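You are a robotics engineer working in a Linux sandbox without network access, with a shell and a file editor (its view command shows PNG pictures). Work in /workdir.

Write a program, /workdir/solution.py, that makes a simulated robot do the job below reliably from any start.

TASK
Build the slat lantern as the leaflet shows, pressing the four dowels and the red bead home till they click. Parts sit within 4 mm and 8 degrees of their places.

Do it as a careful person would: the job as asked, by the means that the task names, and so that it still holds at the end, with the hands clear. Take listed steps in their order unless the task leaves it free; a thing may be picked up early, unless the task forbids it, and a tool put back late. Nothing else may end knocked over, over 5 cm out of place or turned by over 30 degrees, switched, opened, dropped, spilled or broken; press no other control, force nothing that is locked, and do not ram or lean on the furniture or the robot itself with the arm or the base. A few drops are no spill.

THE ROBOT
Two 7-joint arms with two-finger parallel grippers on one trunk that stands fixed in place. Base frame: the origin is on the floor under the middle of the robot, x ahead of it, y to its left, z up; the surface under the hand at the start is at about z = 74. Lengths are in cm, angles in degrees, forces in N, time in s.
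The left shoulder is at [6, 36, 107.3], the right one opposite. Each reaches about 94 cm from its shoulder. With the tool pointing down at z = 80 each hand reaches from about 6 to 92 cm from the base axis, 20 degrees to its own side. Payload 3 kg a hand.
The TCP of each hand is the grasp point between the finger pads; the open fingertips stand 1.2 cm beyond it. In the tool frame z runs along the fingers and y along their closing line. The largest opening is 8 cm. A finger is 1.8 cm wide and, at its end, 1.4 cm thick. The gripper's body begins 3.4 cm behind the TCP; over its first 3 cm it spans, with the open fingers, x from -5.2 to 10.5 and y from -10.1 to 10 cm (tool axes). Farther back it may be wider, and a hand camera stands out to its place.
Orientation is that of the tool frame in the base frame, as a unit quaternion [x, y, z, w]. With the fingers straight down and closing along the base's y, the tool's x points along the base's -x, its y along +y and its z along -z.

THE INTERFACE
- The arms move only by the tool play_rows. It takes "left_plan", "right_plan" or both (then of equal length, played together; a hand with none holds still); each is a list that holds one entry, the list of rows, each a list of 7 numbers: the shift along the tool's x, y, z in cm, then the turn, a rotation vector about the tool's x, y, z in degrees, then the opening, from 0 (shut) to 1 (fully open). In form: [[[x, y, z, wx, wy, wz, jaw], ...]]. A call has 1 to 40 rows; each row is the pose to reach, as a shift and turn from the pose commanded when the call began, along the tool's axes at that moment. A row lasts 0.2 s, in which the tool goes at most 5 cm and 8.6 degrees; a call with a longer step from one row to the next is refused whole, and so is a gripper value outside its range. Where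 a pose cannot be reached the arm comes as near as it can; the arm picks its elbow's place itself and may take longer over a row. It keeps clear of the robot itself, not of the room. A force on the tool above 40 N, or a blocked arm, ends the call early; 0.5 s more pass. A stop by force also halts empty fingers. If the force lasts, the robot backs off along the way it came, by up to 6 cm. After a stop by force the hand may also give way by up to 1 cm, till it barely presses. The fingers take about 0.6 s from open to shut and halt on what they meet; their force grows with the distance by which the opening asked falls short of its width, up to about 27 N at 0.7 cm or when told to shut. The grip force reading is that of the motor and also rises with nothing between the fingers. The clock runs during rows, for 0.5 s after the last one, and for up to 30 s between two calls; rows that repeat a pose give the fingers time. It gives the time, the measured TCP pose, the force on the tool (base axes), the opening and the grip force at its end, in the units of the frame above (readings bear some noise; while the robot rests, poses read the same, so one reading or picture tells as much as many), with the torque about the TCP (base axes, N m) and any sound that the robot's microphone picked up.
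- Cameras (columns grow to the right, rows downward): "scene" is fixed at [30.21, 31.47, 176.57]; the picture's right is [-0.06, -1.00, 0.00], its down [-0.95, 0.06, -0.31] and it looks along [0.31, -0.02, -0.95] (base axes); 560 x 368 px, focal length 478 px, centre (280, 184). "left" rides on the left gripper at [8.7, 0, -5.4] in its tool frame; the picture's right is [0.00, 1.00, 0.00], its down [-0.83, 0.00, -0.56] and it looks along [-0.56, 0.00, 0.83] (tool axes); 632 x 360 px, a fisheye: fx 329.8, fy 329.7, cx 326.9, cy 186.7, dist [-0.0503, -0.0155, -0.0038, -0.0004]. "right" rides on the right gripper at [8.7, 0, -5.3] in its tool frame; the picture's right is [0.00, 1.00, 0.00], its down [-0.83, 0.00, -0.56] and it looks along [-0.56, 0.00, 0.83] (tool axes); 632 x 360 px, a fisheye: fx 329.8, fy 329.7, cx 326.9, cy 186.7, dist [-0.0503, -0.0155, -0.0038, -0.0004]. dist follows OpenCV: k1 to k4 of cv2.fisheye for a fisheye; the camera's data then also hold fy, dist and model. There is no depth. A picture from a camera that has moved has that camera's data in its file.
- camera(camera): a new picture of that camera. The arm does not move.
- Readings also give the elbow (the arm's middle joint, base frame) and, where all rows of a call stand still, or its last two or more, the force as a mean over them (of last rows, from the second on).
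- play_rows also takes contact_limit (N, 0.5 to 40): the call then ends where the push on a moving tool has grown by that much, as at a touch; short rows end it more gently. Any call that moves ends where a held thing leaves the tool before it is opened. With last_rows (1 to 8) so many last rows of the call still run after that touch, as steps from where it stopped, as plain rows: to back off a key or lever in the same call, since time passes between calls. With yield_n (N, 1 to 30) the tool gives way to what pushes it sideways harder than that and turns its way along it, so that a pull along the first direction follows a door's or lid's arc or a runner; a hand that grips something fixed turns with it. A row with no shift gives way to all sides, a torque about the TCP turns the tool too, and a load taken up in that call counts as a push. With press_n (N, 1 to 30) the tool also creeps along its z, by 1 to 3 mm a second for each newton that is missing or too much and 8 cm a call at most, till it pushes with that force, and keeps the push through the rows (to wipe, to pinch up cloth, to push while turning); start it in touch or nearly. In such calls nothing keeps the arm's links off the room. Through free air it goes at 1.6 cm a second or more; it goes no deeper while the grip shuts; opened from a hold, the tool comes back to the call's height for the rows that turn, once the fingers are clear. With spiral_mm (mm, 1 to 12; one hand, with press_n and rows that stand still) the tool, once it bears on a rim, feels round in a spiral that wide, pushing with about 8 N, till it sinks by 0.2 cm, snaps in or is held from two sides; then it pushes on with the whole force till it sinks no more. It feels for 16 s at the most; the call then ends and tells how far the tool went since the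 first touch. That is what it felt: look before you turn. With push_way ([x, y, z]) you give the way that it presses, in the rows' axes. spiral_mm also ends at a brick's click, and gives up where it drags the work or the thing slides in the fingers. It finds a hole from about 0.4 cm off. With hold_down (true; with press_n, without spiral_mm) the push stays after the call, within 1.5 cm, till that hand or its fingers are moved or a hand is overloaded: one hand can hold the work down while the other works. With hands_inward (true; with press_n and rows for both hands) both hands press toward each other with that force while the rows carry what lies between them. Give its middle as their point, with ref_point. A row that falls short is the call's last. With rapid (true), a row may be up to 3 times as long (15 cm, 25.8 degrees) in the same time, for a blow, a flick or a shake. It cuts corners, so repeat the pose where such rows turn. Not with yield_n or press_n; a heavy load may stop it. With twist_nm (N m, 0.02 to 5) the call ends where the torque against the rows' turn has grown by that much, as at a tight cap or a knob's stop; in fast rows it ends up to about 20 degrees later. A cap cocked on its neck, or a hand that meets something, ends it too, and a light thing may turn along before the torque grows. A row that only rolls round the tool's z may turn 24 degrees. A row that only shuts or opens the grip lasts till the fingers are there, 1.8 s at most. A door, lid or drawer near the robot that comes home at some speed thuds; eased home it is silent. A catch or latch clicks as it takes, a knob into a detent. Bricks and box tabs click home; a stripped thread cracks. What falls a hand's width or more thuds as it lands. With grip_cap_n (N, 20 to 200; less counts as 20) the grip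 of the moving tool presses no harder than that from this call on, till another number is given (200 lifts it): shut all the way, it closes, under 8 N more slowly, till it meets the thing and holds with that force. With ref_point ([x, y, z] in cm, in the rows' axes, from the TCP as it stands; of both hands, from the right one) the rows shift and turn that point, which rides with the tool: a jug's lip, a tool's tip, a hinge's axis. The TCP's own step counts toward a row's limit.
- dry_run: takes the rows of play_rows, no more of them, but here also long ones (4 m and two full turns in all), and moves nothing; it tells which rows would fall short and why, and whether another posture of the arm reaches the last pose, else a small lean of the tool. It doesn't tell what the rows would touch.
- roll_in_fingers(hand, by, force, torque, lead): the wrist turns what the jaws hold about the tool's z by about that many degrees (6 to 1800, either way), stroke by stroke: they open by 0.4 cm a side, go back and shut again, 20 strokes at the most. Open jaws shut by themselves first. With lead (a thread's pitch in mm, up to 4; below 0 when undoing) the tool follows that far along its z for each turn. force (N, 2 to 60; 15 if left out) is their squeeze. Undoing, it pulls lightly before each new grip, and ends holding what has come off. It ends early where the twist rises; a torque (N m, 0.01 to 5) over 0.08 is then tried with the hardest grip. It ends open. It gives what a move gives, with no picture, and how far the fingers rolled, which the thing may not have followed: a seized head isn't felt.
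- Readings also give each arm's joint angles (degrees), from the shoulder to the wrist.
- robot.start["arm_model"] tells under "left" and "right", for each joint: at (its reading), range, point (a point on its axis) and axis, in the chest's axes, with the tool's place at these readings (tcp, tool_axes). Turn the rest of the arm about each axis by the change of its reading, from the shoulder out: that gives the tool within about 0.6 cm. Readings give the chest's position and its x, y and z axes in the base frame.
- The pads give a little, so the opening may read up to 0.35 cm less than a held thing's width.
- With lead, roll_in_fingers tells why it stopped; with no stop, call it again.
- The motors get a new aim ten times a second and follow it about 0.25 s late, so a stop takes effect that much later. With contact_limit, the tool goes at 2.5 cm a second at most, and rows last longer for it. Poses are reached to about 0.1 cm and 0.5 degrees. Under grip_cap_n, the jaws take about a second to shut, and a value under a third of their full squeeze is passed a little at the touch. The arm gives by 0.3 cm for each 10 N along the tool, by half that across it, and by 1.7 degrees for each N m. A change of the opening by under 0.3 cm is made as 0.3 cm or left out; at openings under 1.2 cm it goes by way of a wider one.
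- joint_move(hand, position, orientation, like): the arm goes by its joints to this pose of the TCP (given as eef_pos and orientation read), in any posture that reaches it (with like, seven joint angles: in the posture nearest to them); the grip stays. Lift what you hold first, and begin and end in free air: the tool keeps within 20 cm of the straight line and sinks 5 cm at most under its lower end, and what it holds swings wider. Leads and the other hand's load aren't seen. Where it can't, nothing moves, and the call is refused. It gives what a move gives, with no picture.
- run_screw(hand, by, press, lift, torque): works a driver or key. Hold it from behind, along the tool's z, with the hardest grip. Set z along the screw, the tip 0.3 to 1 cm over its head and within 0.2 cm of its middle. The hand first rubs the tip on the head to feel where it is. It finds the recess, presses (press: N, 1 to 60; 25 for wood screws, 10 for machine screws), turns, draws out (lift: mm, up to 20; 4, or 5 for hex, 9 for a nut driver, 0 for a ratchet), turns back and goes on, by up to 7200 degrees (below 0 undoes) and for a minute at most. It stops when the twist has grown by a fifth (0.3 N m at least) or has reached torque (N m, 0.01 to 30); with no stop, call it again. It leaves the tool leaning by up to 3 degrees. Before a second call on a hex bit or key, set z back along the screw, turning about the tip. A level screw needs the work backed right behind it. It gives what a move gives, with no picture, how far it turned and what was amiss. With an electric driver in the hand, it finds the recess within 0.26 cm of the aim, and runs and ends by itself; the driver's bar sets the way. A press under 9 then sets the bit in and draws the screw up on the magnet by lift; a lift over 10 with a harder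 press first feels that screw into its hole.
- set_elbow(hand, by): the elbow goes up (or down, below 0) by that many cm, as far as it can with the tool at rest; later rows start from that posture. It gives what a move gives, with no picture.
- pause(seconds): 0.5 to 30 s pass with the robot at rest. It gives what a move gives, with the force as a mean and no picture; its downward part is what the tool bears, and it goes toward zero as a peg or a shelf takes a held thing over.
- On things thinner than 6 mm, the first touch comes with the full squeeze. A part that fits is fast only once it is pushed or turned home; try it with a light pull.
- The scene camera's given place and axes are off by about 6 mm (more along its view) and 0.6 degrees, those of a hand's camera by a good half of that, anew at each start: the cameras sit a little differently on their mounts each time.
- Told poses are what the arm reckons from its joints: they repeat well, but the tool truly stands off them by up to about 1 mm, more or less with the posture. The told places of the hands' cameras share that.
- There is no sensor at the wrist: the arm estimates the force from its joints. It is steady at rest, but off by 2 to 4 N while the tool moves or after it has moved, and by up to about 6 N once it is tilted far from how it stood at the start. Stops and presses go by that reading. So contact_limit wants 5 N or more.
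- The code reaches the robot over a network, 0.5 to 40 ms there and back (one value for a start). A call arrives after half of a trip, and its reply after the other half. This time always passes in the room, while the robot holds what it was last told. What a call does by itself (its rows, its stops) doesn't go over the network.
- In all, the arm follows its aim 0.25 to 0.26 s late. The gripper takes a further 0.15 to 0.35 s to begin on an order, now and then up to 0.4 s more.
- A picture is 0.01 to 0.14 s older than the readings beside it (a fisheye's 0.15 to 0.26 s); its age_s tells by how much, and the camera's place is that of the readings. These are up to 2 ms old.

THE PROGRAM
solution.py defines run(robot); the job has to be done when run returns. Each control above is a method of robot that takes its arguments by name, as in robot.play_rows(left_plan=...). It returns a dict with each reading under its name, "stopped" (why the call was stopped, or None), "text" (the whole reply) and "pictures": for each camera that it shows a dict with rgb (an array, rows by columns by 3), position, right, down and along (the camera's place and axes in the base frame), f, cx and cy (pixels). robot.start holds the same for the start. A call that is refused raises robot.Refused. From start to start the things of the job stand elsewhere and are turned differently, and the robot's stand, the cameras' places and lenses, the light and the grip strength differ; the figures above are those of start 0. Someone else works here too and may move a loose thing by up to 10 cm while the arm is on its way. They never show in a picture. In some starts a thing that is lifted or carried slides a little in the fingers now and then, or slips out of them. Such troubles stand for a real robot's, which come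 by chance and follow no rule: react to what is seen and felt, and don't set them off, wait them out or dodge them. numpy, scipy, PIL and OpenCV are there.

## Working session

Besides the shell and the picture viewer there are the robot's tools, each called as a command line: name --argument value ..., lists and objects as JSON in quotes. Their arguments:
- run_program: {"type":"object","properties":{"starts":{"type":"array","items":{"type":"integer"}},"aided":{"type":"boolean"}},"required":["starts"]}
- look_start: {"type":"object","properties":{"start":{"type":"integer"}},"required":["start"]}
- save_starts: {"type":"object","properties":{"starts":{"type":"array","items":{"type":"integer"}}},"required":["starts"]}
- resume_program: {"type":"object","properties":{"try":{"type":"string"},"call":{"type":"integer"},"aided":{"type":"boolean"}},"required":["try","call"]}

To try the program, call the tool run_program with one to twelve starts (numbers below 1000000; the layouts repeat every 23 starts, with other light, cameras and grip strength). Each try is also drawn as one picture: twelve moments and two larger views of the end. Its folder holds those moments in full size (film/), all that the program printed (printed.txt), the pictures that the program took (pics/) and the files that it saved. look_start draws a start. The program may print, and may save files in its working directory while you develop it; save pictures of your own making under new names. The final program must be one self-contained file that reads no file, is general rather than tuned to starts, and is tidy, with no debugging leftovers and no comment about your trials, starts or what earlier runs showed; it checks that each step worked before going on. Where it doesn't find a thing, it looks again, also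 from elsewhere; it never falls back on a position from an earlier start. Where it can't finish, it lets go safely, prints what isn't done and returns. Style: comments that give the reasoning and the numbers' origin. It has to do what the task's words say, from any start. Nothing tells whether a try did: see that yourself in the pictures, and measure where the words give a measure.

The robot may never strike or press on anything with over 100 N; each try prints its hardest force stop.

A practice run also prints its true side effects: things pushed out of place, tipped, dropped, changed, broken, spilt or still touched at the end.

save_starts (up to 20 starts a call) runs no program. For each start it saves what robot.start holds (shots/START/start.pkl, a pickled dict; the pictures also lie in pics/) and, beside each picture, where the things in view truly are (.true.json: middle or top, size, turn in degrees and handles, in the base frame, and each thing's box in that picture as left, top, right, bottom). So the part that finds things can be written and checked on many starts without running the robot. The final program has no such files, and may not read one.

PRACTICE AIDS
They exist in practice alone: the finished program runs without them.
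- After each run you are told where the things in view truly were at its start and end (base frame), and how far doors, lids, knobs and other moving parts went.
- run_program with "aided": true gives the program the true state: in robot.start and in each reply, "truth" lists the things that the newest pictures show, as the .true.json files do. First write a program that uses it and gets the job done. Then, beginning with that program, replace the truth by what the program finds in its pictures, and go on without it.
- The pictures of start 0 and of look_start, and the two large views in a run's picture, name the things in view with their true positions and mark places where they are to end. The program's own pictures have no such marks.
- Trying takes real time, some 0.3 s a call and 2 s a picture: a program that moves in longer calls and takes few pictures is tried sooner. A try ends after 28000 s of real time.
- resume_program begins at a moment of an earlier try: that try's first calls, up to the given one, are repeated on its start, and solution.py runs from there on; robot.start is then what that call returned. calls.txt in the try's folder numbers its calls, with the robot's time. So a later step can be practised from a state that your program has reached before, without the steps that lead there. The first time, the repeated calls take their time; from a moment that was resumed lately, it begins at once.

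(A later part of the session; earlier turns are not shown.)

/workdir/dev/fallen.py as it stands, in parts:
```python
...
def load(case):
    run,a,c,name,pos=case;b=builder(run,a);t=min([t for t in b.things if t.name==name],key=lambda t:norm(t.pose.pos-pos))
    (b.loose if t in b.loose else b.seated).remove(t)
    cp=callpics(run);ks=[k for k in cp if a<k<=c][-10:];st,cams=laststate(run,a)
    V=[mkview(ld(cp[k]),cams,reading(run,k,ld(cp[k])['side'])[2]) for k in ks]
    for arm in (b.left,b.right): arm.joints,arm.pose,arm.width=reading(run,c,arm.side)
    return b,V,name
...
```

```bash
cd /workdir; for r in 159 153; do echo $r; sed -n '/===== bead/,$p' runs/033_start$r/trace.txt | cut -c1-200; done; for r in runs/031_start* runs/033_start*; do echo -n "$r "; grep "sits roof" $r/trace.txt | tail -1 | sed 's/.*top/top/' | tr '\n' ' '; grep "sits bead" $r/trace.txt | tail -1 | sed 's/.*top/top/' | tr '\n' ' ';  sed -n '/===== bead/,$p' $r/trace.txt | grep "press None True" | cut -c1-120; echo; done | grep -v "^$"
```

```text
159
[464] ===== bead : build bead left [66.87 25.82 74.  ] 4 0 3.50 (0.00,0.00,12.50 r[  -0.   -0. -105.])
[467] travel left 2 None [66.48 26.04 82.17] [ -1.2  31.7  10.2 115.9  -8.8  29.3  -9.7] [ 29.49  35.01 129.89]
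[468] refit bead 1.00 [-0.04  0.09  0.  ] 0.00
[469] down None [ 0.04  0.   -0.03] [-0.9  1.8  1.1] [  0.5  40.5   8.2 112.6 -10.4  23.7  -8.6]
[470] gripped bead 2.01 [-0.9  1.9  1.4] (0.12,0.00,1.68 r[   0.  -176.2    0. ])
[471] lifted None 2.01 [-1.2  1.  -0.7]
[472] travel left 11 None [73.02 15.86 90.87] [ 9.2 34.9  8.8 94.4 -7.3 47.2 10.1] [ 30.19  30.78 128.59]
[473] lantern 0.63 [-0.07  0.01  0.  ] -0.35 
[473] sits roof 0.72 [ 0.06  0.   -0.05] (-0.00,-0.05,9.93 r[ -0.2  -0.2 -89.6]) top [ 0.   -0.03 13.53]
[473] load bead 1.00 (-0.09,0.04,0.00 r[0. 0. 0.])
[473] aim [ 0.1  -0.06 -0.06] [ 0.1   0.18 -0.1 ] [ 9.2 34.9  8.8 94.4 -7.3 47.2 10.1]
[475] lower stopped in row 7 (left hand): the force on the tool changed by as much as was asked; the commanded pose now lies on the row's line, as far along as the tool got [ 0.02 -0.03  1.1 ] [-0.8  
[476] spiral 0.05 [0.15 0.08 0.05] [-0.9  0.8  1.9] True
[477] eased [0.19 0.08 0.05] [-0.4  0.8  1.2]
[480] lantern 0.49 [0.05 0.   0.  ] -0.16 
[480] sits roof 0.91 [0.24 0.01 0.02] (-0.00,-0.28,9.95 r[  0.   -0.  -89.6]) top [-0.01 -0.28 13.55]
[480] sits bead 0.97 [0.29 0.02 0.  ] (-0.00,-0.29,12.50 r[  -0.   -0. -105.]) top [-0.   -0.29 14.6 ]
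153
[371] ===== bead : build bead left [60.82 13.4  74.  ] 0 0 3.50 (0.00,0.00,12.50 r[  -0.   -0. -105.])
[374] travel left 2 None [60.8  13.38 82.11] [ 12.   30.3  10.3 117.1  -9.4  33.9   6.5] [ 28.1   29.8  130.51]
[375] refit bead 1.00 [-0.09  0.11  0.  ] 0.00
[376] down None [-0.02 -0.03  0.  ] [-1.6  1.   0.4] [ 13.3  38.5   8.4 115.5 -11.3  26.9   7.3]
[377] gripped bead 1.97 [-1.6  1.   0.4] (-0.01,-0.00,1.65 r[ -0.  179.9   0. ])
[378] lifted None 1.97 [-1.6  0.8  0.7]
[379] travel left 14 None [74.77 13.58 90.84] [12.  41.2  7.9 82.4 -6.  56.8  7.5] [ 32.09  29.28 125.71]
[380] lantern 0.65 [-0.   -0.02  0.  ] -0.06 
[380] sits roof 0.77 [ 0.01 -0.   -0.01] (-0.00,-0.05,9.90 r[-0.2  0.1  0.2]) top [ 0.01 -0.04 13.5 ]
[380] load bead 1.00 (-0.06,-0.06,0.00 r[0. 0. 0.])
[380] aim [ 0.18 -0.05 -0.09] [ 0.25  0.06 -0.13] [12.  41.2  7.9 82.4 -6.  56.8  7.5]
[382] lower stopped in row 7 (left hand): the force on the tool changed by as much as was asked; the commanded pose now lies on the row's line, as far along as the tool got [-0.02  0.01  1.12] [-1.5 -
[383] spiral 0.17 [0.3  0.18 0.17] [-6.4  3.9  7.2] False
[384] press None False [0.2  0.03 0.13] [ 0.16 -0.46  0.13] [-0.5  4.6  9. ] 1.97
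[385] press None False [ 0.09 -0.02  0.11] [-0.38 -0.16 -0.34] [ 2.4  2.6 11.5] 1.97
[386] press None False [ 0.09 -0.03  0.1 ] [ 0.33 -0.01  0.25] [ 1.1  3.2 16. ] 1.97
[387] press None True [ 0.04 -0.03  0.02] [-0.29 -0.4   0.02] [ 4.8  2.5 17.5] 1.97
[388] eased [ 0.07 -0.07  0.02] [-3.8  2.6  7.5]
[391] lantern 0.52 [ 0.04 -0.11  0.  ] 0.30 
[391] sits roof 0.70 [ 0.11 -0.01 -0.01] (-0.01,-0.15,9.89 r[-0.  -0.1  0.2]) top [-0.01 -0.15 13.49]
[391] sits bead 0.93 [0.12 0.01 0.  ] (0.01,-0.12,12.50 r[  -0.   -0. -105.]) top [ 0.01 -0.12 14.6 ]
runs/031_start139 top [-0.03  0.03 13.59] top [-0.01 -0.01 14.6 ] [447] press None True [ 0.03  0.02 -0.03] [ 0.01  0.11 -0.  ] [-5.2  2.9 22.5] 1.95
runs/031_start140 top [ 0.02 -0.03 13.52] top [ 0.02 -0.22 14.6 ] 
runs/031_start141 top [ 0.03 -0.05 13.57] top [ 0.01 -0.12 14.6 ] [414] press None True [ 0.02 -0.01  0.01] [ 0.09 -0.13 -0.  ] [-6.8  1.  18.4] 2.00
runs/031_start142 top [-0.09 -0.02 13.55] top [-0.1 -0.  14.6] [438] press None True [ 0.03  0.01 -0.03] [-0.04 -0.23  0.11] [-4.3  2.4 14.6] 1.95
runs/031_start143 top [-0.01  0.01 13.57] top [-0.   -0.03 14.6 ] 
runs/031_start144 top [ 0.03  0.03 13.59] top [ 0.   -0.07 14.6 ] [440] press None True [ 0.01 -0.02 -0.04] [ 0.11 -0.02  0.  ] [-4.6 -1.6 23.2] 1.97
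runs/031_start145 top [-0.01 -0.01 13.58] top [-0.02 -0.08 14.6 ] [390] press None True [ 0.02 -0.02 -0.05] [ 0.22 -0.14 -0.  ] [ 0.4  1.2 16.9] 1.98
runs/031_start146 top [-0.01 -0.01 13.56] top [-0.04  0.23 14.66] 
runs/031_start147 top [-0.01  0.02 13.55] top [ 0.    0.05 14.65] [488] press None True [ 0.06 -0.06 -0.04] [ 0.07 -0.36 -0.11] [ 4.1 -2.1 21.1] 0.00
runs/031_start148 top [ 0.   -0.   13.55] top [-0.02 -0.14 14.6 ] [392] press None True [ 0.04 -0.01  0.01] [-0.29 -0.29  0.11] [-3.6  1.3 16.2] 1.99
runs/031_start149 top [ 0.02  0.01 13.54] top [ 0.02  0.   14.6 ] [450] press None True [0.01 0.02 0.03] [-0.12 -0.1   0.11] [-6.6  0.7 18.5] 1.96
runs/031_start150 top [-0.    0.03 13.55] top [-0.01 -0.02 14.6 ] [424] press None True [0.   0.01 0.01] [-0.23  0.02 -0.11] [-6.   1.4 13.3] 1.98
runs/033_start151 top [-0.1   0.02 13.51] top [-0.09  0.03 14.6 ] [449] press None True [-0.03 -0.04 -0.11] [-0.17 -0.23 -0.32] [-4.6 -5.6 14.4] 1.98
runs/033_start152 top [-0.01 -0.11 13.51] top [-0.01 -0.09 14.6 ] [406] press None True [ 0.03 -0.04  0.05] [-0.02 -0.11  0.17] [-0.6 -1.7 21.7] 0.00
runs/033_start153 top [-0.01 -0.15 13.49] top [ 0.01 -0.12 14.6 ] [387] press None True [ 0.04 -0.03  0.02] [-0.29 -0.4   0.02] [ 4.8  2.5 17.5] 1.97
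runs/033_start154 top [-0.03 -0.08 13.57] top [-0.04 -0.11 14.6 ] [405] press None True [ 0.03  0.01 -0.01] [-0.07  0.03  0.08] [-2.3  1.6 18.6] 1.99
runs/033_start155 top [-0.04 -0.01 13.56] top [-0.01 -0.02 14.6 ] [414] press None True [ 0.01 -0.03  0.  ] [-0.13 -0.02 -0.15] [-4.5  0.8 13.1] 1.98
runs/033_start156 
runs/033_start157 top [-0.01 -0.12 13.53] top [ 0.   -0.11 14.6 ] [448] press None True [ 0.01 -0.01  0.03] [0.02 0.12 0.22] [-0.6  1.4 15.4] 1.95
runs/033_start158 top [-0.03  0.   13.54] top [-0.02 -0.01 14.6 ] [419] press None True [ 0.07 -0.03 -0.08] [ 0.09 -0.58 -0.04] [-1.6 -0.4 16.2] 1.99
runs/033_start159 top [-0.01 -0.28 13.55] top [-0.   -0.29 14.6 ] 
runs/033_start160 top [-0.    0.   13.55] top [-0.   -0.03 14.6 ] [429] press None True [ 0.05 -0.   -0.02] [-0.14 -0.09  0.27] [-5.5  3.7 18.4] 1.99
runs/033_start161 top [-0.02 -0.11 13.56] top [-0.01 -0.13 14.6 ] [480] press None True [ 0.04 -0.04 -0.05] [-0.02 -0.12 -0.2 ] [-0.6 -0.9 22.2] 1.98
runs/033_start162 top [-0.01 -0.08 13.56] top [-0.   -0.09 14.6 ] [426] press None True [0.   0.   0.02] [ 0.06  0.01 -0.23] [-3.3  4.7 13.3] 1.98
```

```bash
cd /workdir; cat dev/resume.sh dev/build.sh dev/trace.py; ls exp | head -50; ls runs/033_start153 | grep state; tail -3 runs/033_start153/calls.txt; cat shots/0/pics/000_scene.true.json | head -c 1500
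```

```text
#!/bin/bash
# resume.sh RUN CALL [extra files]: builds a solution that restores the state saved at that call
cd /workdir; r=$1; c=$2; shift 2
dev/build.sh "$@" && printf '\nRESUME = "/workdir/runs/%s/state%04d.pkl"\n' $r $c >> solution.py; ls runs/$r/state$(printf %04d $c).pkl
#!/bin/bash
# build.sh [extra files]   dev build;   build.sh final   strips the DEV lines
cd /workdir; : > solution.py
first=1; extra="$@"; [ "$1" = final ] && extra=""
for f in dev/parts/*.py $extra; do [ $first = 1 ] || printf '\n\n' >> solution.py; first=0; cat $f >> solution.py; done
if [ "$1" = final ]; then sed -i '/# DEV$/d' solution.py; else printf '\n\n' >> solution.py; cat dev/trace.py >> solution.py; fi
python3 -m py_compile solution.py && wc -l solution.py
import pickle as _pickle, time as _time
np.set_printoptions(precision=2, suppress=True, linewidth=200)
_log = []
_calls = [0]
def trace(*a):
    def f(x):
        if isinstance(x, Pose): return f"({x.pos[0]:.2f},{x.pos[1]:.2f},{x.pos[2]:.2f} r{np.round(to_vector(x.rot),1)})"
        if isinstance(x, (float, np.floating)): return f"{x:.2f}"
        return str(x)
    with open("trace.txt", "a") as o: o.write(f"[{_calls[0]}] " + " ".join(f(x) for x in a) + "\n")
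def snap(tag, views, things):
    ims = []
    for v in views:
        im = cv2.resize(v.rgb.astype(np.uint8), None, fx=1.5, fy=1.5, interpolation=cv2.INTER_CUBIC)
        for t in things:
            for s in t.solids:
                p, n = outline(s, t.pose, v, 4); P = t.pose.outward(p)
                if len(P):
                    for u in v.project(P[v.shows(P)]): cv2.circle(im, tuple(int(k) for k in ((u + .5) * 1.5 - .5).round()), 0, (0, 255, 255), -1)
        ims.append(im[::-1, ::-1])
    cv2.imwrite(f"s{_calls[0]:04d}_{tag.replace(' ', '_')}.jpg", np.hstack(ims)[..., ::-1], [1, 92])
def keep(b):
    _pickle.dump(dict(calls=_calls[0], mounts=[(a.camera.mount, a.camera.grey, a.jaw) for a in (b.left, b.right)], room=(b.room.corner.pos, b.room.foot.pos),
        loose=[(t.name, t.pose.pos, t.pose.rot) for t in b.loose], seated=[(t.name, t.holder.name, t.place.pos, t.place.rot) for t in b.seated]), open(f"state{_calls[0]:04d}.pkl", "wb"))
def restore(b, path):
    d = _pickle.load(open(path, "rb")); _calls[0] = d["calls"]
    for a, (m, g, j) in zip((b.left, b.right), d["mounts"]): a.camera.mount, a.camera.grey, a.jaw = m, g, j
    b.room = Room(Pose(d["room"][0]), Pose(d["room"][1]))
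    b.loose = [Thing(n, Pose(p, r)) for n, p, r in d["loose"]]
    b.seated = [Seated(n, b.named(h)[0], Pose(p, r)) for n, h, p, r in d["seated"]]
class Spy:
    def __init__(s, r): s._r = r; s.start = r.start; s.Refused = r.Refused
    def __getattr__(s, n):
        def call(**k):
            _calls[0] += 1
            r = getattr(s._r, n)(**k)
            with open("replies.txt", "a") as o: o.write(f"[{_calls[0]}] {n} { {a: b for a, b in k.items() if 'plan' not in a} }\n{r['text']}\n")
            return r
        return call
DEV_TROUBLES = 30
RESUME = None
def resumed(b):
    if RESUME: restore(b, RESUME)
    return RESUME
state0025.pkl
state0042.pkl
state0055.pkl
state0081.pkl
state0107.pkl
state0133.pkl
state0158.pkl
state0176.pkl
state0192.pkl
state0201.pkl
state0216.pkl
state0232.pkl
state0248.pkl
state0264.pkl
state0274.pkl
state0291.pkl
state0308.pkl
state0324.pkl
state0340.pkl
state0356.pkl
state0371.pkl
390 812.5 s play_rows
391 812.5 s camera
392 816.9 s play_rows
{"time_s": 0.0, "things": [{"name": "lantern base", "centre": [73.5, 26.0, 75.5], "size": [12.8, 12.8, 3.1], "yaw": -90.0, "tilt": 0, "foot_top_z": [74.0, 77.1], "box": [266, 118, 326, 176]}, {"name": "battery tea light", "centre": [88.0, -1.6, 75.7], "size": [3.8, 3.8, 3.5], "yaw": -119.0, "tilt": 0, "foot_top_z": [74.0, 77.5], "box": [398, 77, 415, 94]}, {"name": "cut bottle shade", "centre": [63.9, 11.6, 77.3], "size": [5.9, 5.9, 6.6], "yaw": -73.0, "tilt": 0, "foot_top_z": [74.0, 80.6], "box": [349, 162, 381, 198]}, {"name": "red slat", "centre": [60.8, 49.5, 74.7], "size": [11.2, 1.8, 1.5], "yaw": 13.0, "tilt": 0, "foot_top_z": [74.0, 75.5], "box": [182, 182, 203, 232]}, {"name": "red slat", "centre": [76.1, 58.6, 74.7], "size": [11.2, 1.8, 1.5], "yaw": 0.0, "tilt": 0, "foot_top_z": [74.0, 75.5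], "box": [148, 121, 159, 169]}, {"name": "orange slat", "centre": [74.1, 37.6, 74.7], "size": [11.2, 1.8, 1.5], "yaw": -176.0, "tilt": 0, "foot_top_z": [74.0, 75.5], "box": [238, 124, 251, 172]}, {"name": "orange slat", "centre": [74.2, 42.0, 74.7], "size": [11.2, 1.8, 1.5], "yaw": 4.0, "tilt": 0, "foot_top_z": [74.0, 75.5], "box": [219, 125, 232, 173]}, {"name": "yellow slat", "centre": [62.1, 58.1, 74.7], "size": [11.2, 1.8, 1.5], "yaw": 9.0, "tilt": 0, "foot_top_z": [74.0, 75.5], "box": [145, 178, 162, 229]}, {"name": "yellow slat", "centre": [73.7, 47.7, 74.7], "size": [11.2, 1.8, 1.5], "yaw": 0.0, "tilt": 0, "foot_top_z": [74.0, 75.5], "box": [196, 128, 205, 176]}, {"name": "ls: cannot access 'exp': No such file or directory
```

```bash
cd /workdir; cat dev/parts/30_vision.py
```

```text
# ---------------------------------------------------------------------------------------------
# Pictures
# ---------------------------------------------------------------------------------------------
# Hue (degrees) and saturation of each material once the table has been balanced to grey. The
# ranges are wide enough for shaded sides and for highlights, where the red channel clips.
COLOURS = {"red": ((-20, 10), (0.42, 2)), "orange": ((12, 37), (0.59, 2)),
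           "yellow": ((38, 70), (0.54, 2)), "green": ((105, 165), (0.28, 2)),
           "glass": ((90, 165), (0.17, 2)), "blue": ((205, 250), (0.24, 2)),
           "brown": ((7, 28), (0.22, 0.66)), "wood": ((25, 100), (0.13, 0.64)),
           "dull": ((-999, 999), (-1, 0.25))}


class Camera:
    """What is learnt about a hand's camera: its mount's error and its colour cast."""

    def __init__(self, grey=None):
        self.mount = np.zeros(6)  # a shift and a turn, in the camera's own axes
        self.grey = grey


def sample(image, pixels):
    """The image's values at pixels of any shape (..., 2); zero outside."""
    flat = np.asarray(pixels, np.float32).reshape(-1, 2)
    padded = np.vstack([flat, np.zeros((-len(flat) % 512, 2), np.float32)]).reshape(-1, 512, 2)
    values = cv2.remap(image, padded, None, cv2.INTER_LINEAR).reshape(-1, *image.shape[2:])
    return values[:len(flat)].reshape(*np.shape(pixels)[:-1], *image.shape[2:])


class View:
    """A picture of a hand's fisheye camera. hands are the grippers, which may hide things."""

    def __init__(self, picture, camera, hands=()):
        self.camera, self.hands = camera, list(hands)
        self.rgb = cv2.GaussianBlur(picture["rgb"].astype(np.float32), (0, 0), 0.6)
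        axes = np.array([picture["right"], picture["down"], picture["along"]], float).T
        self.told = Pose(picture["position"], Rotation.from_matrix(axes).as_matrix())
        self.focal = np.array([picture["f"], picture["fy"]])
        self.centre = np.array([picture["cx"], picture["cy"]])
        self.lens = np.array(picture["dist"], float)
        self.maps = {}
        if camera.grey is None:
            camera.grey = self.table_colour()

    @property
    def pose(self):
        mount = self.camera.mount
        return self.told @ Pose(mount[:3], from_vector(mount[3:]))

    def detach(self):
        """Gives the view a camera of its own, whose mount may be fitted to this one picture."""
        self.told, self.camera = self.pose, Camera(self.camera.grey)
        return self

    def project(self, points):
        """The pixels of points, by OpenCV's fisheye model; far outside for those behind."""
        own = self.pose.inward(points)
        off = norm(own[..., :2]) + 1e-9
        angle = np.arctan2(off, own[..., 2])
        bent = np.where(angle < 1.3, angle * np.polyval([*self.lens[::-1], 1], angle ** 2), 9.0)
        return self.centre + self.focal * own[..., :2] * (bent / off)[..., None]

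    def shows(self, points, things=(), border=3):
        """Which points lie in the picture (within the lens' bright circle) and are not hidden."""
        pixels, eye = self.project(points), self.pose.pos
        size = np.array(self.rgb.shape[1::-1])
        seen = ((pixels > border) & (pixels < size - 1 - border)).all(-1)
        seen &= norm((pixels - self.centre) / self.focal) < 0.93
        for thing in [*self.hands, *things]:
            if seen.any():
                seen[seen] = ~thing.hides(eye, points[seen])
        return seen

    def table_colour(self):
        """The colour of the table, which fills most of a picture taken from high above it."""
        spots = np.mgrid[-14:15, -20:21, 0:1].reshape(3, -1).T.astype(float)
        ahead = self.told.rot[:, 2]
        spots += self.told.pos + ahead * (TABLE - self.told.pos[2]) / ahead[2]
        colours = sample(self.rgb, self.project(spots[self.shows(spots)]))
        bright = colours.max(1)
        colours = colours[(colours.min(1) > 0.64 * bright) & (bright < 250) & (bright > 60)]
        return np.median(colours / colours[:, 1:2], 0).astype(np.float32)

    def colour(self, name):
        """How well each pixel has a colour, from 0 to 1. White, black and the glass's tint go by contrast."""
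        if "hsv" not in self.maps:
            self.maps["hsv"] = cv2.cvtColor(self.rgb / self.camera.grey / 255, cv2.COLOR_RGB2HSV)
        if name not in self.maps:
            hue, strength, value = cv2.split(self.maps["hsv"])
            if name == "white":
                self.maps[name] = 4 * np.log(self.rgb[..., 1:].mean(-1) + 10)
            elif name == "black":
                self.maps[name] = -np.log(self.rgb.mean(-1) + 10)
            elif name == "tint":
                self.maps[name] = 3.5 * np.log((self.rgb[..., 1] + 10) / (self.rgb[..., 0] + 10))
            else:
                (h0, h1), (s0, s1) = COLOURS[name]
                hue = np.where(hue > 300, hue - 360, hue)
                self.maps[name] = (np.clip(np.minimum(hue - h0, h1 - hue) / 4 + 0.5, 0, 1)
                                   * np.clip(np.minimum(strength - s0, s1 - strength) / 0.08 + 0.5, 0, 1)
                                   * np.clip(value / 0.04 - 0.5, 0, 1)).astype(np.float32)
        return self.maps[name]


# ---------------------------------------------------------------------------------------------
# Fitting a model to the edges in pictures
# ---------------------------------------------------------------------------------------------
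def outline(solid, pose, view, spacing=5.0):
    """Points on a solid's outline, in its own frame, and the outline's outward normals in the picture."""
    eye = pose.inward(view.pose.pos)
    rays = unit(solid.corners - eye)
    ahead = unit(rays.mean(0))
    across = unit(cross(ahead, np.eye(3)[np.argmin(np.abs(ahead))]))
    flat = rays @ np.array([across, cross(ahead, across)]).T / np.maximum(rays @ ahead, 0.02)[:, None]
    ring = solid.corners[cv2.convexHull((flat * 1000).astype(np.float32), returnPoints=False)[:, 0]]
    ring = np.vstack([ring, ring[:1]])
    rays = unit(ring - eye)
    run = np.r_[0, np.cumsum(norm(np.diff(rays, axis=0)))] * view.focal[0]
    count = int(np.clip(run[-1] / spacing, 40, 160))
    marks = (np.arange(count) + 0.5) * run[-1] / count
    points, before, after = (np.stack([np.interp(marks + d, run, ring[:, i]) for i in range(3)], 1)
                             for d in (0, -1.5, 1.5))
    here, back, forth = (view.project(pose.outward(p)) for p in (points, before, after))
    along = unit(forth - back)
    normals = np.stack([along[:, 1], -along[:, 0]], 1)
    inward = view.project(pose.outward(points + 0.01 * ((solid.low + solid.high) / 2 - points))) - here
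    normals *= -np.sign((normals * inward).sum(1))[:, None]
    straight = (unit(forth - here) * unit(here - back)).sum(1) > 0.9  # corners are blurred away
    return points[straight], normals[straight]


class Edges:
    """Where a thing's outline is found in one view, within reach (cm) of where it is expected."""

    def __init__(self, thing, view, reach, others=()):
        self.thing, self.view = thing, view
        solids = [s for s in thing.solids if s.colour]
        if thing.kind == "light":  # while it is upright, only its top stands out from the table
            solids = solids[-1:] if thing.pose.tilt < 20 else solids[:1]
        found = [self.search(s, reach, others) for s in solids]
        self.expected = sum(f[0] for f in found)
        self.points, self.normals, self.pixels = (np.vstack([f[i] for f in found]) for i in (1, 2, 3))

    def search(self, solid, reach, others):
        view, pose = self.view, self.thing.pose
        points, normals = outline(solid, pose, view)
        own = [s for s in self.thing.solids if s is not solid and s.low[2] >= solid.high[2] - 1e-6]
        hiding = [t for t in others if t is not self.thing and (self.thing.kind, t.kind) != ("hole", "base")]
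        seen = view.shows(pose.outward(points), hiding + ([Thing("rest", pose, own)] if own else []))
        points, normals = points[seen], normals[seen]
        if len(points) == 0:
            return 0, points, normals, normals
        places = pose.outward(points)
        pixels = view.project(places)
        span = np.clip(reach * view.focal[0] / norm(places - view.pose.pos), 2.0, 40.0)
        steps = np.arange(-np.ceil(span.max()) - 4, np.ceil(span.max()) + 4.1, 0.5)
        lines = pixels[:, None] + steps[:, None] * normals[:, None]
        # First the step from the thing's colour to another one, the nearest of equal ones.
        step = np.r_[np.ones(5), np.zeros(3), -np.ones(5)] / 5
        fall = ndimage.correlate1d(sample(view.colour(solid.colour), lines), step, axis=1, mode="nearest")
        fall *= fall >= ndimage.maximum_filter1d(fall, 7, axis=1)
        near = np.abs(steps) / span[:, None]
        best = np.argmax(np.where(near <= 1, np.minimum(fall, 1) * (1 - 0.35 * near), -1), 1)
        rows = np.arange(len(points))
        good = fall[rows, best] > 0.35
        # Then, to a fraction of a pixel, the steepest change of the picture itself next to it.
        side = np.stack([normals[:, 1], -normals[:, 0]], 1)[:, None]
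        rgb = sum(sample(view.rgb, lines + k * side) for k in (-1, 0, 1))
        slope = norm(ndimage.gaussian_filter1d(rgb, 1.3, axis=1, order=1))
        peak = np.argmax(np.where(np.abs(steps - steps[best][:, None]) <= 2.0, slope, -1), 1)
        a, b, c = (slope[rows, peak + k] for k in (-1, 0, 1))
        good &= (b >= a) & (b >= c)
        offset = steps[peak] + 0.25 * np.clip((a - c) / np.minimum(a - 2 * b + c, -1e-6), -1, 1)
        pixels = pixels + offset[:, None] * normals
        return len(points), points[good], normals[good], pixels[good]

    def errors(self):
        """How far, in pixels, the model's outline lies outside the edges found."""
        model = self.view.project(self.thing.pose.outward(self.points))
        return ((model - self.pixels) * self.normals).sum(1)


# How far a pose may be off, for its shifts and its turns about the thing's own axes (0: fixed).
ON_TABLE = (3, 3, 0, 0, 0, 30)
ASKEW = (0.3, 0.3, 0.3, 4, 4, 4)
MOUNT = (0.3, 0.3, 0.5, 0.35, 0.35, 0.35)  # the given errors of a camera's mount


def adjust(edges, freedom, cameras=(), start=None):
    """Moves things (and cameras' mounts) so that the models' outlines lie on the edges.

    freedom gives for each thing how far it may be off the pose in start. Edges count as good to
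    half a pixel, and those far off count little.
    """
    things = list(freedom)
    start = start or {t: t.pose for t in things}
    scales = np.array([freedom[t] for t in things] + [MOUNT] * len(cameras), float).reshape(-1, 6)
    free = scales > 0
    now = np.zeros(scales.shape)
    for i, thing in enumerate(things):
        pivot = Pose(thing.centre)
        change = (start[thing] @ pivot).inverse() @ thing.pose @ pivot
        now[i] = np.r_[change.pos, to_vector(change.rot)]
    for i, camera in enumerate(cameras):
        now[len(things) + i] = camera.mount

    def errors(x):
        now[free] = x * scales[free]
        for thing, row in zip(things, now):
            thing.pose = (start[thing] @ Pose(thing.centre + row[:3], from_vector(row[3:]))
                          @ Pose(-thing.centre))
        for camera, row in zip(cameras, now[len(things):]):
            camera.mount = row.copy()
        return np.concatenate([e.errors() for e in edges]) / 0.5

    x = now[free] / scales[free]
    for _ in range(3):  # Gauss-Newton steps, each with its weights found by iteration
        off, step = errors(x), np.zeros(len(x))
        slopes = np.array([errors(x + d) - off for d in 0.001 * np.eye(len(x))]) / 0.001
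        for _ in range(12):
            # Edges count fully up to the typical error, so that a model that is far off is drawn in.
            left = off + step @ slopes
            soft = max(1.5, np.percentile(np.abs(left), 60)) if len(left) else 1.5
            weighted = slopes / (1 + (left / soft) ** 2)
            step = np.linalg.solve(weighted @ slopes.T + np.eye(len(x)), -weighted @ off - x)
        x = x + step
        if np.abs(step @ slopes).max(initial=0) < 1:
            break
    errors(x)


FOUND = 0.45  # a true fit gives an agreement of 0.7 and more


def enough(thing):
    """The agreement from which a thing counts as found. The glass's edges are faint, and much of a
    dowel, the rack or the lantern is seen against other wood."""
    return {"shade": 0.3, "dowel": 0.3, "rack": 0.38, "base": 0.33}.get(thing.kind, FOUND)


def agreement(edges):
    """The share of the expected outline that was found within 1.5 pixels (or 0.6 mm, close up)."""
    hits = 0
    for e in edges:
        near = e.view.focal[0] * 0.06 / norm(e.thing.pose.outward(e.points) - e.view.pose.pos)
        hits += (np.abs(e.errors()) < np.maximum(near, 1.5)).sum()
    return hits / max(sum(e.expected for e in edges), 12)


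def fit(thing, views, freedom, others=(), reaches=(0.8, 0.4, 0.2), riders=(), cameras=()):
    """Fits a thing, with what rides on it, to views, searching ever closer; gives the agreement."""
    def edges(reach):
        return [Edges(t, view, reach, others) for t in (thing, *riders) for view in views]

    start = {thing: thing.pose}
    for reach in reaches:
        found = edges(reach)
        if sum(len(e.points) for e in found) < 6:
            return 0.0
        adjust(found, {thing: freedom}, cameras, start)
    return agreement(edges(0.2))
```

```bash
cd /workdir; ls dev/exp | tail -20; cat > dev/exp/truth.py <<'E'
def run(robot):
    r = robot.camera(camera="scene")
    for t in r["truth"]["things"] if isinstance(r["truth"], dict) else r["truth"]:
        if abs(t["centre"][0] - 74) < 12 and abs(t["centre"][1] - 15) < 12:
            print({k: v for k, v in t.items() if k != "box"})
E
dev/build.sh dev/exp/truth.py; tail -3 runs/033_start159/calls.txt; python3 - <<'E'
import pickle,numpy as np
for r,s in (("153","0371"),("159","0464")):
    d=pickle.load(open(f"/workdir/runs/033_start{r}/state{s}.pkl","rb"))
    for n,p,R in d["loose"]: print(r,n,p.round(2),np.degrees(np.arctan2(R[1,0],R[0,0])).round(2))
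    print(d["mounts"][0][0].round(2))
E
```

```text
e1.py
e2.py
e3.py
e4.py
e5.py
mv_1_3_1.pkl
mv_1_4_1.pkl
mv_1_5_6.pkl
mv_1_6_14.pkl
mv_1_6_16.pkl
mv_1_7_1.pkl
mv_1_7_7.pkl
mv_2_16_18.pkl
mv_2_19_0.pkl
mv_2_21_22.pkl
mv_9_21_0.pkl
r.py
survey0.py
x_ask.py
x_pull.py
2754 solution.py
479 1063.4 s play_rows
480 1063.4 s camera
481 1067.6 s play_rows
153 base [74.83 13.5  74.  ] 91.26
153 rack [79.46 -6.64 74.  ] 90.07
153 bead [60.82 13.4  74.  ] 0.0
[ 0.07 -0.14  0.19 -0.16  0.12  0.26]
159 base [73.07 15.84 74.  ] 94.12
159 rack [79.59 -6.5  74.  ] 89.97
159 bead [66.87 25.82 74.  ] 0.0
[ 0.24  0.01  0.17 -0.08  0.13  0.2 ]
```

resume_program --try "033_start153" --call 392 --aided true

```text
start 153: the program ran to its end; ended at 817 s after 1 calls; force stops 0; side effects: none; picture: runs/034_start153/film.png
truly, at the start (base frame, cm): lantern base middle [74.9, 13.7, 75.5], turned -88.0 degrees; battery tea light middle [79.3, 25.7, 75.7], turned -95.0 degrees; cut bottle shade middle [62.3, 6.2, 77.3], turned 63.0 degrees; red slat middle [64.4, 43.5, 74.7], turned 6.0 degrees; red slat middle [77.4, 48.0, 74.7], turned 5.0 degrees; orange slat middle [64.0, 27.0, 74.7], turned 4.0 degrees; orange slat middle [76.0, 32.5, 74.7], turned 0.0 degrees; yellow slat middle [63.4, 48.0, 74.7], turned 4.0 degrees; yellow slat middle [75.6, 38.5, 74.7], turned -10.0 degrees; green slat middle [59.0, 37.0, 74.7], turned 0.0 degrees; green slat middle [80.8, 42.9, 74.7], turned -180.0 degrees; blue slat middle [60.6, 32.6, 74.7], turned -9.0 degrees; blue slat middle [60.9, 20.6, 74.7], turned 11.0 degrees; lantern roof middle [67.3, -8.7, 75.8], turned -16.0 degrees; dowel middle [79.5, -0.5, 79.5], turned 180.0 degrees; dowel middle [79.5,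 -4.5, 79.5], turned 180.0 degrees
truly, at the end (base frame, cm): lantern base middle [74.8, 13.7, 75.5], turned -89.0 degrees; battery tea light middle [74.9, 13.6, 78.1], turned -100.0 degrees; cut bottle shade middle [75.0, 13.7, 79.7], turned 78.0 degrees; red slat middle [79.1, 13.8, 77.1], turned -89.0 degrees; red slat middle [70.5, 13.6, 77.1], turned -89.0 degrees; orange slat middle [74.8, 17.9, 78.6], turned 2.0 degrees; orange slat middle [75.0, 9.3, 78.6], turned 1.0 degrees; yellow slat middle [70.6, 13.5, 80.1], turned -88.0 degrees; yellow slat middle [79.2, 13.8, 80.1], turned -88.0 degrees; green slat middle [75.0, 9.3, 81.6], turned 2.0 degrees; green slat middle [74.8, 17.9, 81.6], turned -178.0 degrees; blue slat middle [79.3, 13.6, 83.1], turned -88.0 degrees; blue slat middle [70.6, 13.5, 83.1], turned -88.0 degrees; lantern roof middle [75.1, 13.5, 85.7], turned 2.0 degrees; dowel middle [70.5, 17.8, 80.2], turned -167.0 degrees; dowel middle [70.7, 9.2, 80.1], turned -162.0 degrees
{'name': 'lantern base', 'centre': [74.8, 13.7, 75.5], 'size': [12.8, 12.8, 3.1], 'yaw': -89.0, 'tilt': 0, 'foot_top_z': [74.0, 77.1]}
{'name': 'battery tea light', 'centre': [74.9, 13.6, 78.1], 'size': [3.8, 3.8, 3.5], 'yaw': -100.0, 'tilt': 0, 'foot_top_z': [76.4, 79.9]}
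{'name': 'cut bottle shade', 'centre': [75.0, 13.7, 79.7], 'size': [5.9, 5.9, 6.6], 'yaw': 78.0, 'tilt': 0, 'foot_top_z': [76.4, 83.0]}
{'name': 'red slat', 'centre': [79.1, 13.8, 77.1], 'size': [11.2, 1.8, 1.5], 'yaw': -89.0, 'tilt': 0, 'foot_top_z': [76.4, 77.9]}
{'name': 'red slat', 'centre': [70.5, 13.6, 77.1], 'size': [11.2, 1.8, 1.5], 'yaw': -89.0, 'tilt': 0, 'foot_top_z': [76.4, 77.9]}
{'name': 'orange slat', 'centre': [74.8, 17.9, 78.6], 'size': [11.2, 1.8, 1.5], 'yaw': 2.0, 'tilt': 0, 'foot_top_z': [77.9, 79.4]}
{'name': 'orange slat', 'centre': [75.0, 9.3, 78.6], 'size': [11.2, 1.8, 1.5], 'yaw': 1.0, 'tilt': 0, 'foot_top_z': [77.9, 79.4]}
{'name': 'yellow slat', 'centre': [70.6, 13.5, 80.1], 'size': [11.2, 1.8, 1.5], 'yaw': -88.0, 'tilt': 0, 'foot_top_z': [79.4, 80.9]}
{'name': 'yellow slat', 'centre': [79.2, 13.8, 80.1], 'size': [11.2, 1.8, 1.5], 'yaw': -88.0, 'tilt': 0, 'foot_top_z': [79.4, 80.9]}
{'name': 'green slat', 'centre': [75.0, 9.3, 81.6], 'size': [11.2, 1.8, 1.5], 'yaw': 2.0, 'tilt': 0, 'foot_top_z': [80.9, 82.4]}
{'name': 'green slat', 'centre': [74.8, 17.9, 81.6], 'size': [11.2, 1.8, 1.5], 'yaw': -178.0, 'tilt': 0, 'foot_top_z': [80.9, 82.4]}
{'name': 'blue slat', 'centre': [79.3, 13.6, 83.1], 'size': [11.2, 1.8, 1.5], 'yaw': -88.0, 'tilt': 0, 'foot_top_z': [82.4, 83.9]}
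{'name': 'blue slat', 'centre': [70.6, 13.5, 83.1], 'size': [11.2, 1.8, 1.5], 'yaw': -88.0, 'tilt': 0, 'foot_top_z': [82.4, 83.9]}
{'name': 'lantern roof', 'centre': [75.1, 13.5, 85.7], 'size': [11.2, 11.2, 3.6], 'yaw': 2.0, 'tilt': 0, 'foot_top_z': [83.9, 87.5]}
{'name': 'dowel', 'centre': [70.5, 17.8, 80.2], 'size': [0.8, 0.8, 10.2], 'yaw': -167.0, 'tilt': 1, 'foot_top_z': [75.1, 85.3]}
{'name': 'dowel', 'centre': [70.7, 9.2, 80.1], 'size': [0.8, 0.8, 10.2], 'yaw': -162.0, 'tilt': 1, 'foot_top_z': [75.0, 85.2]}
```

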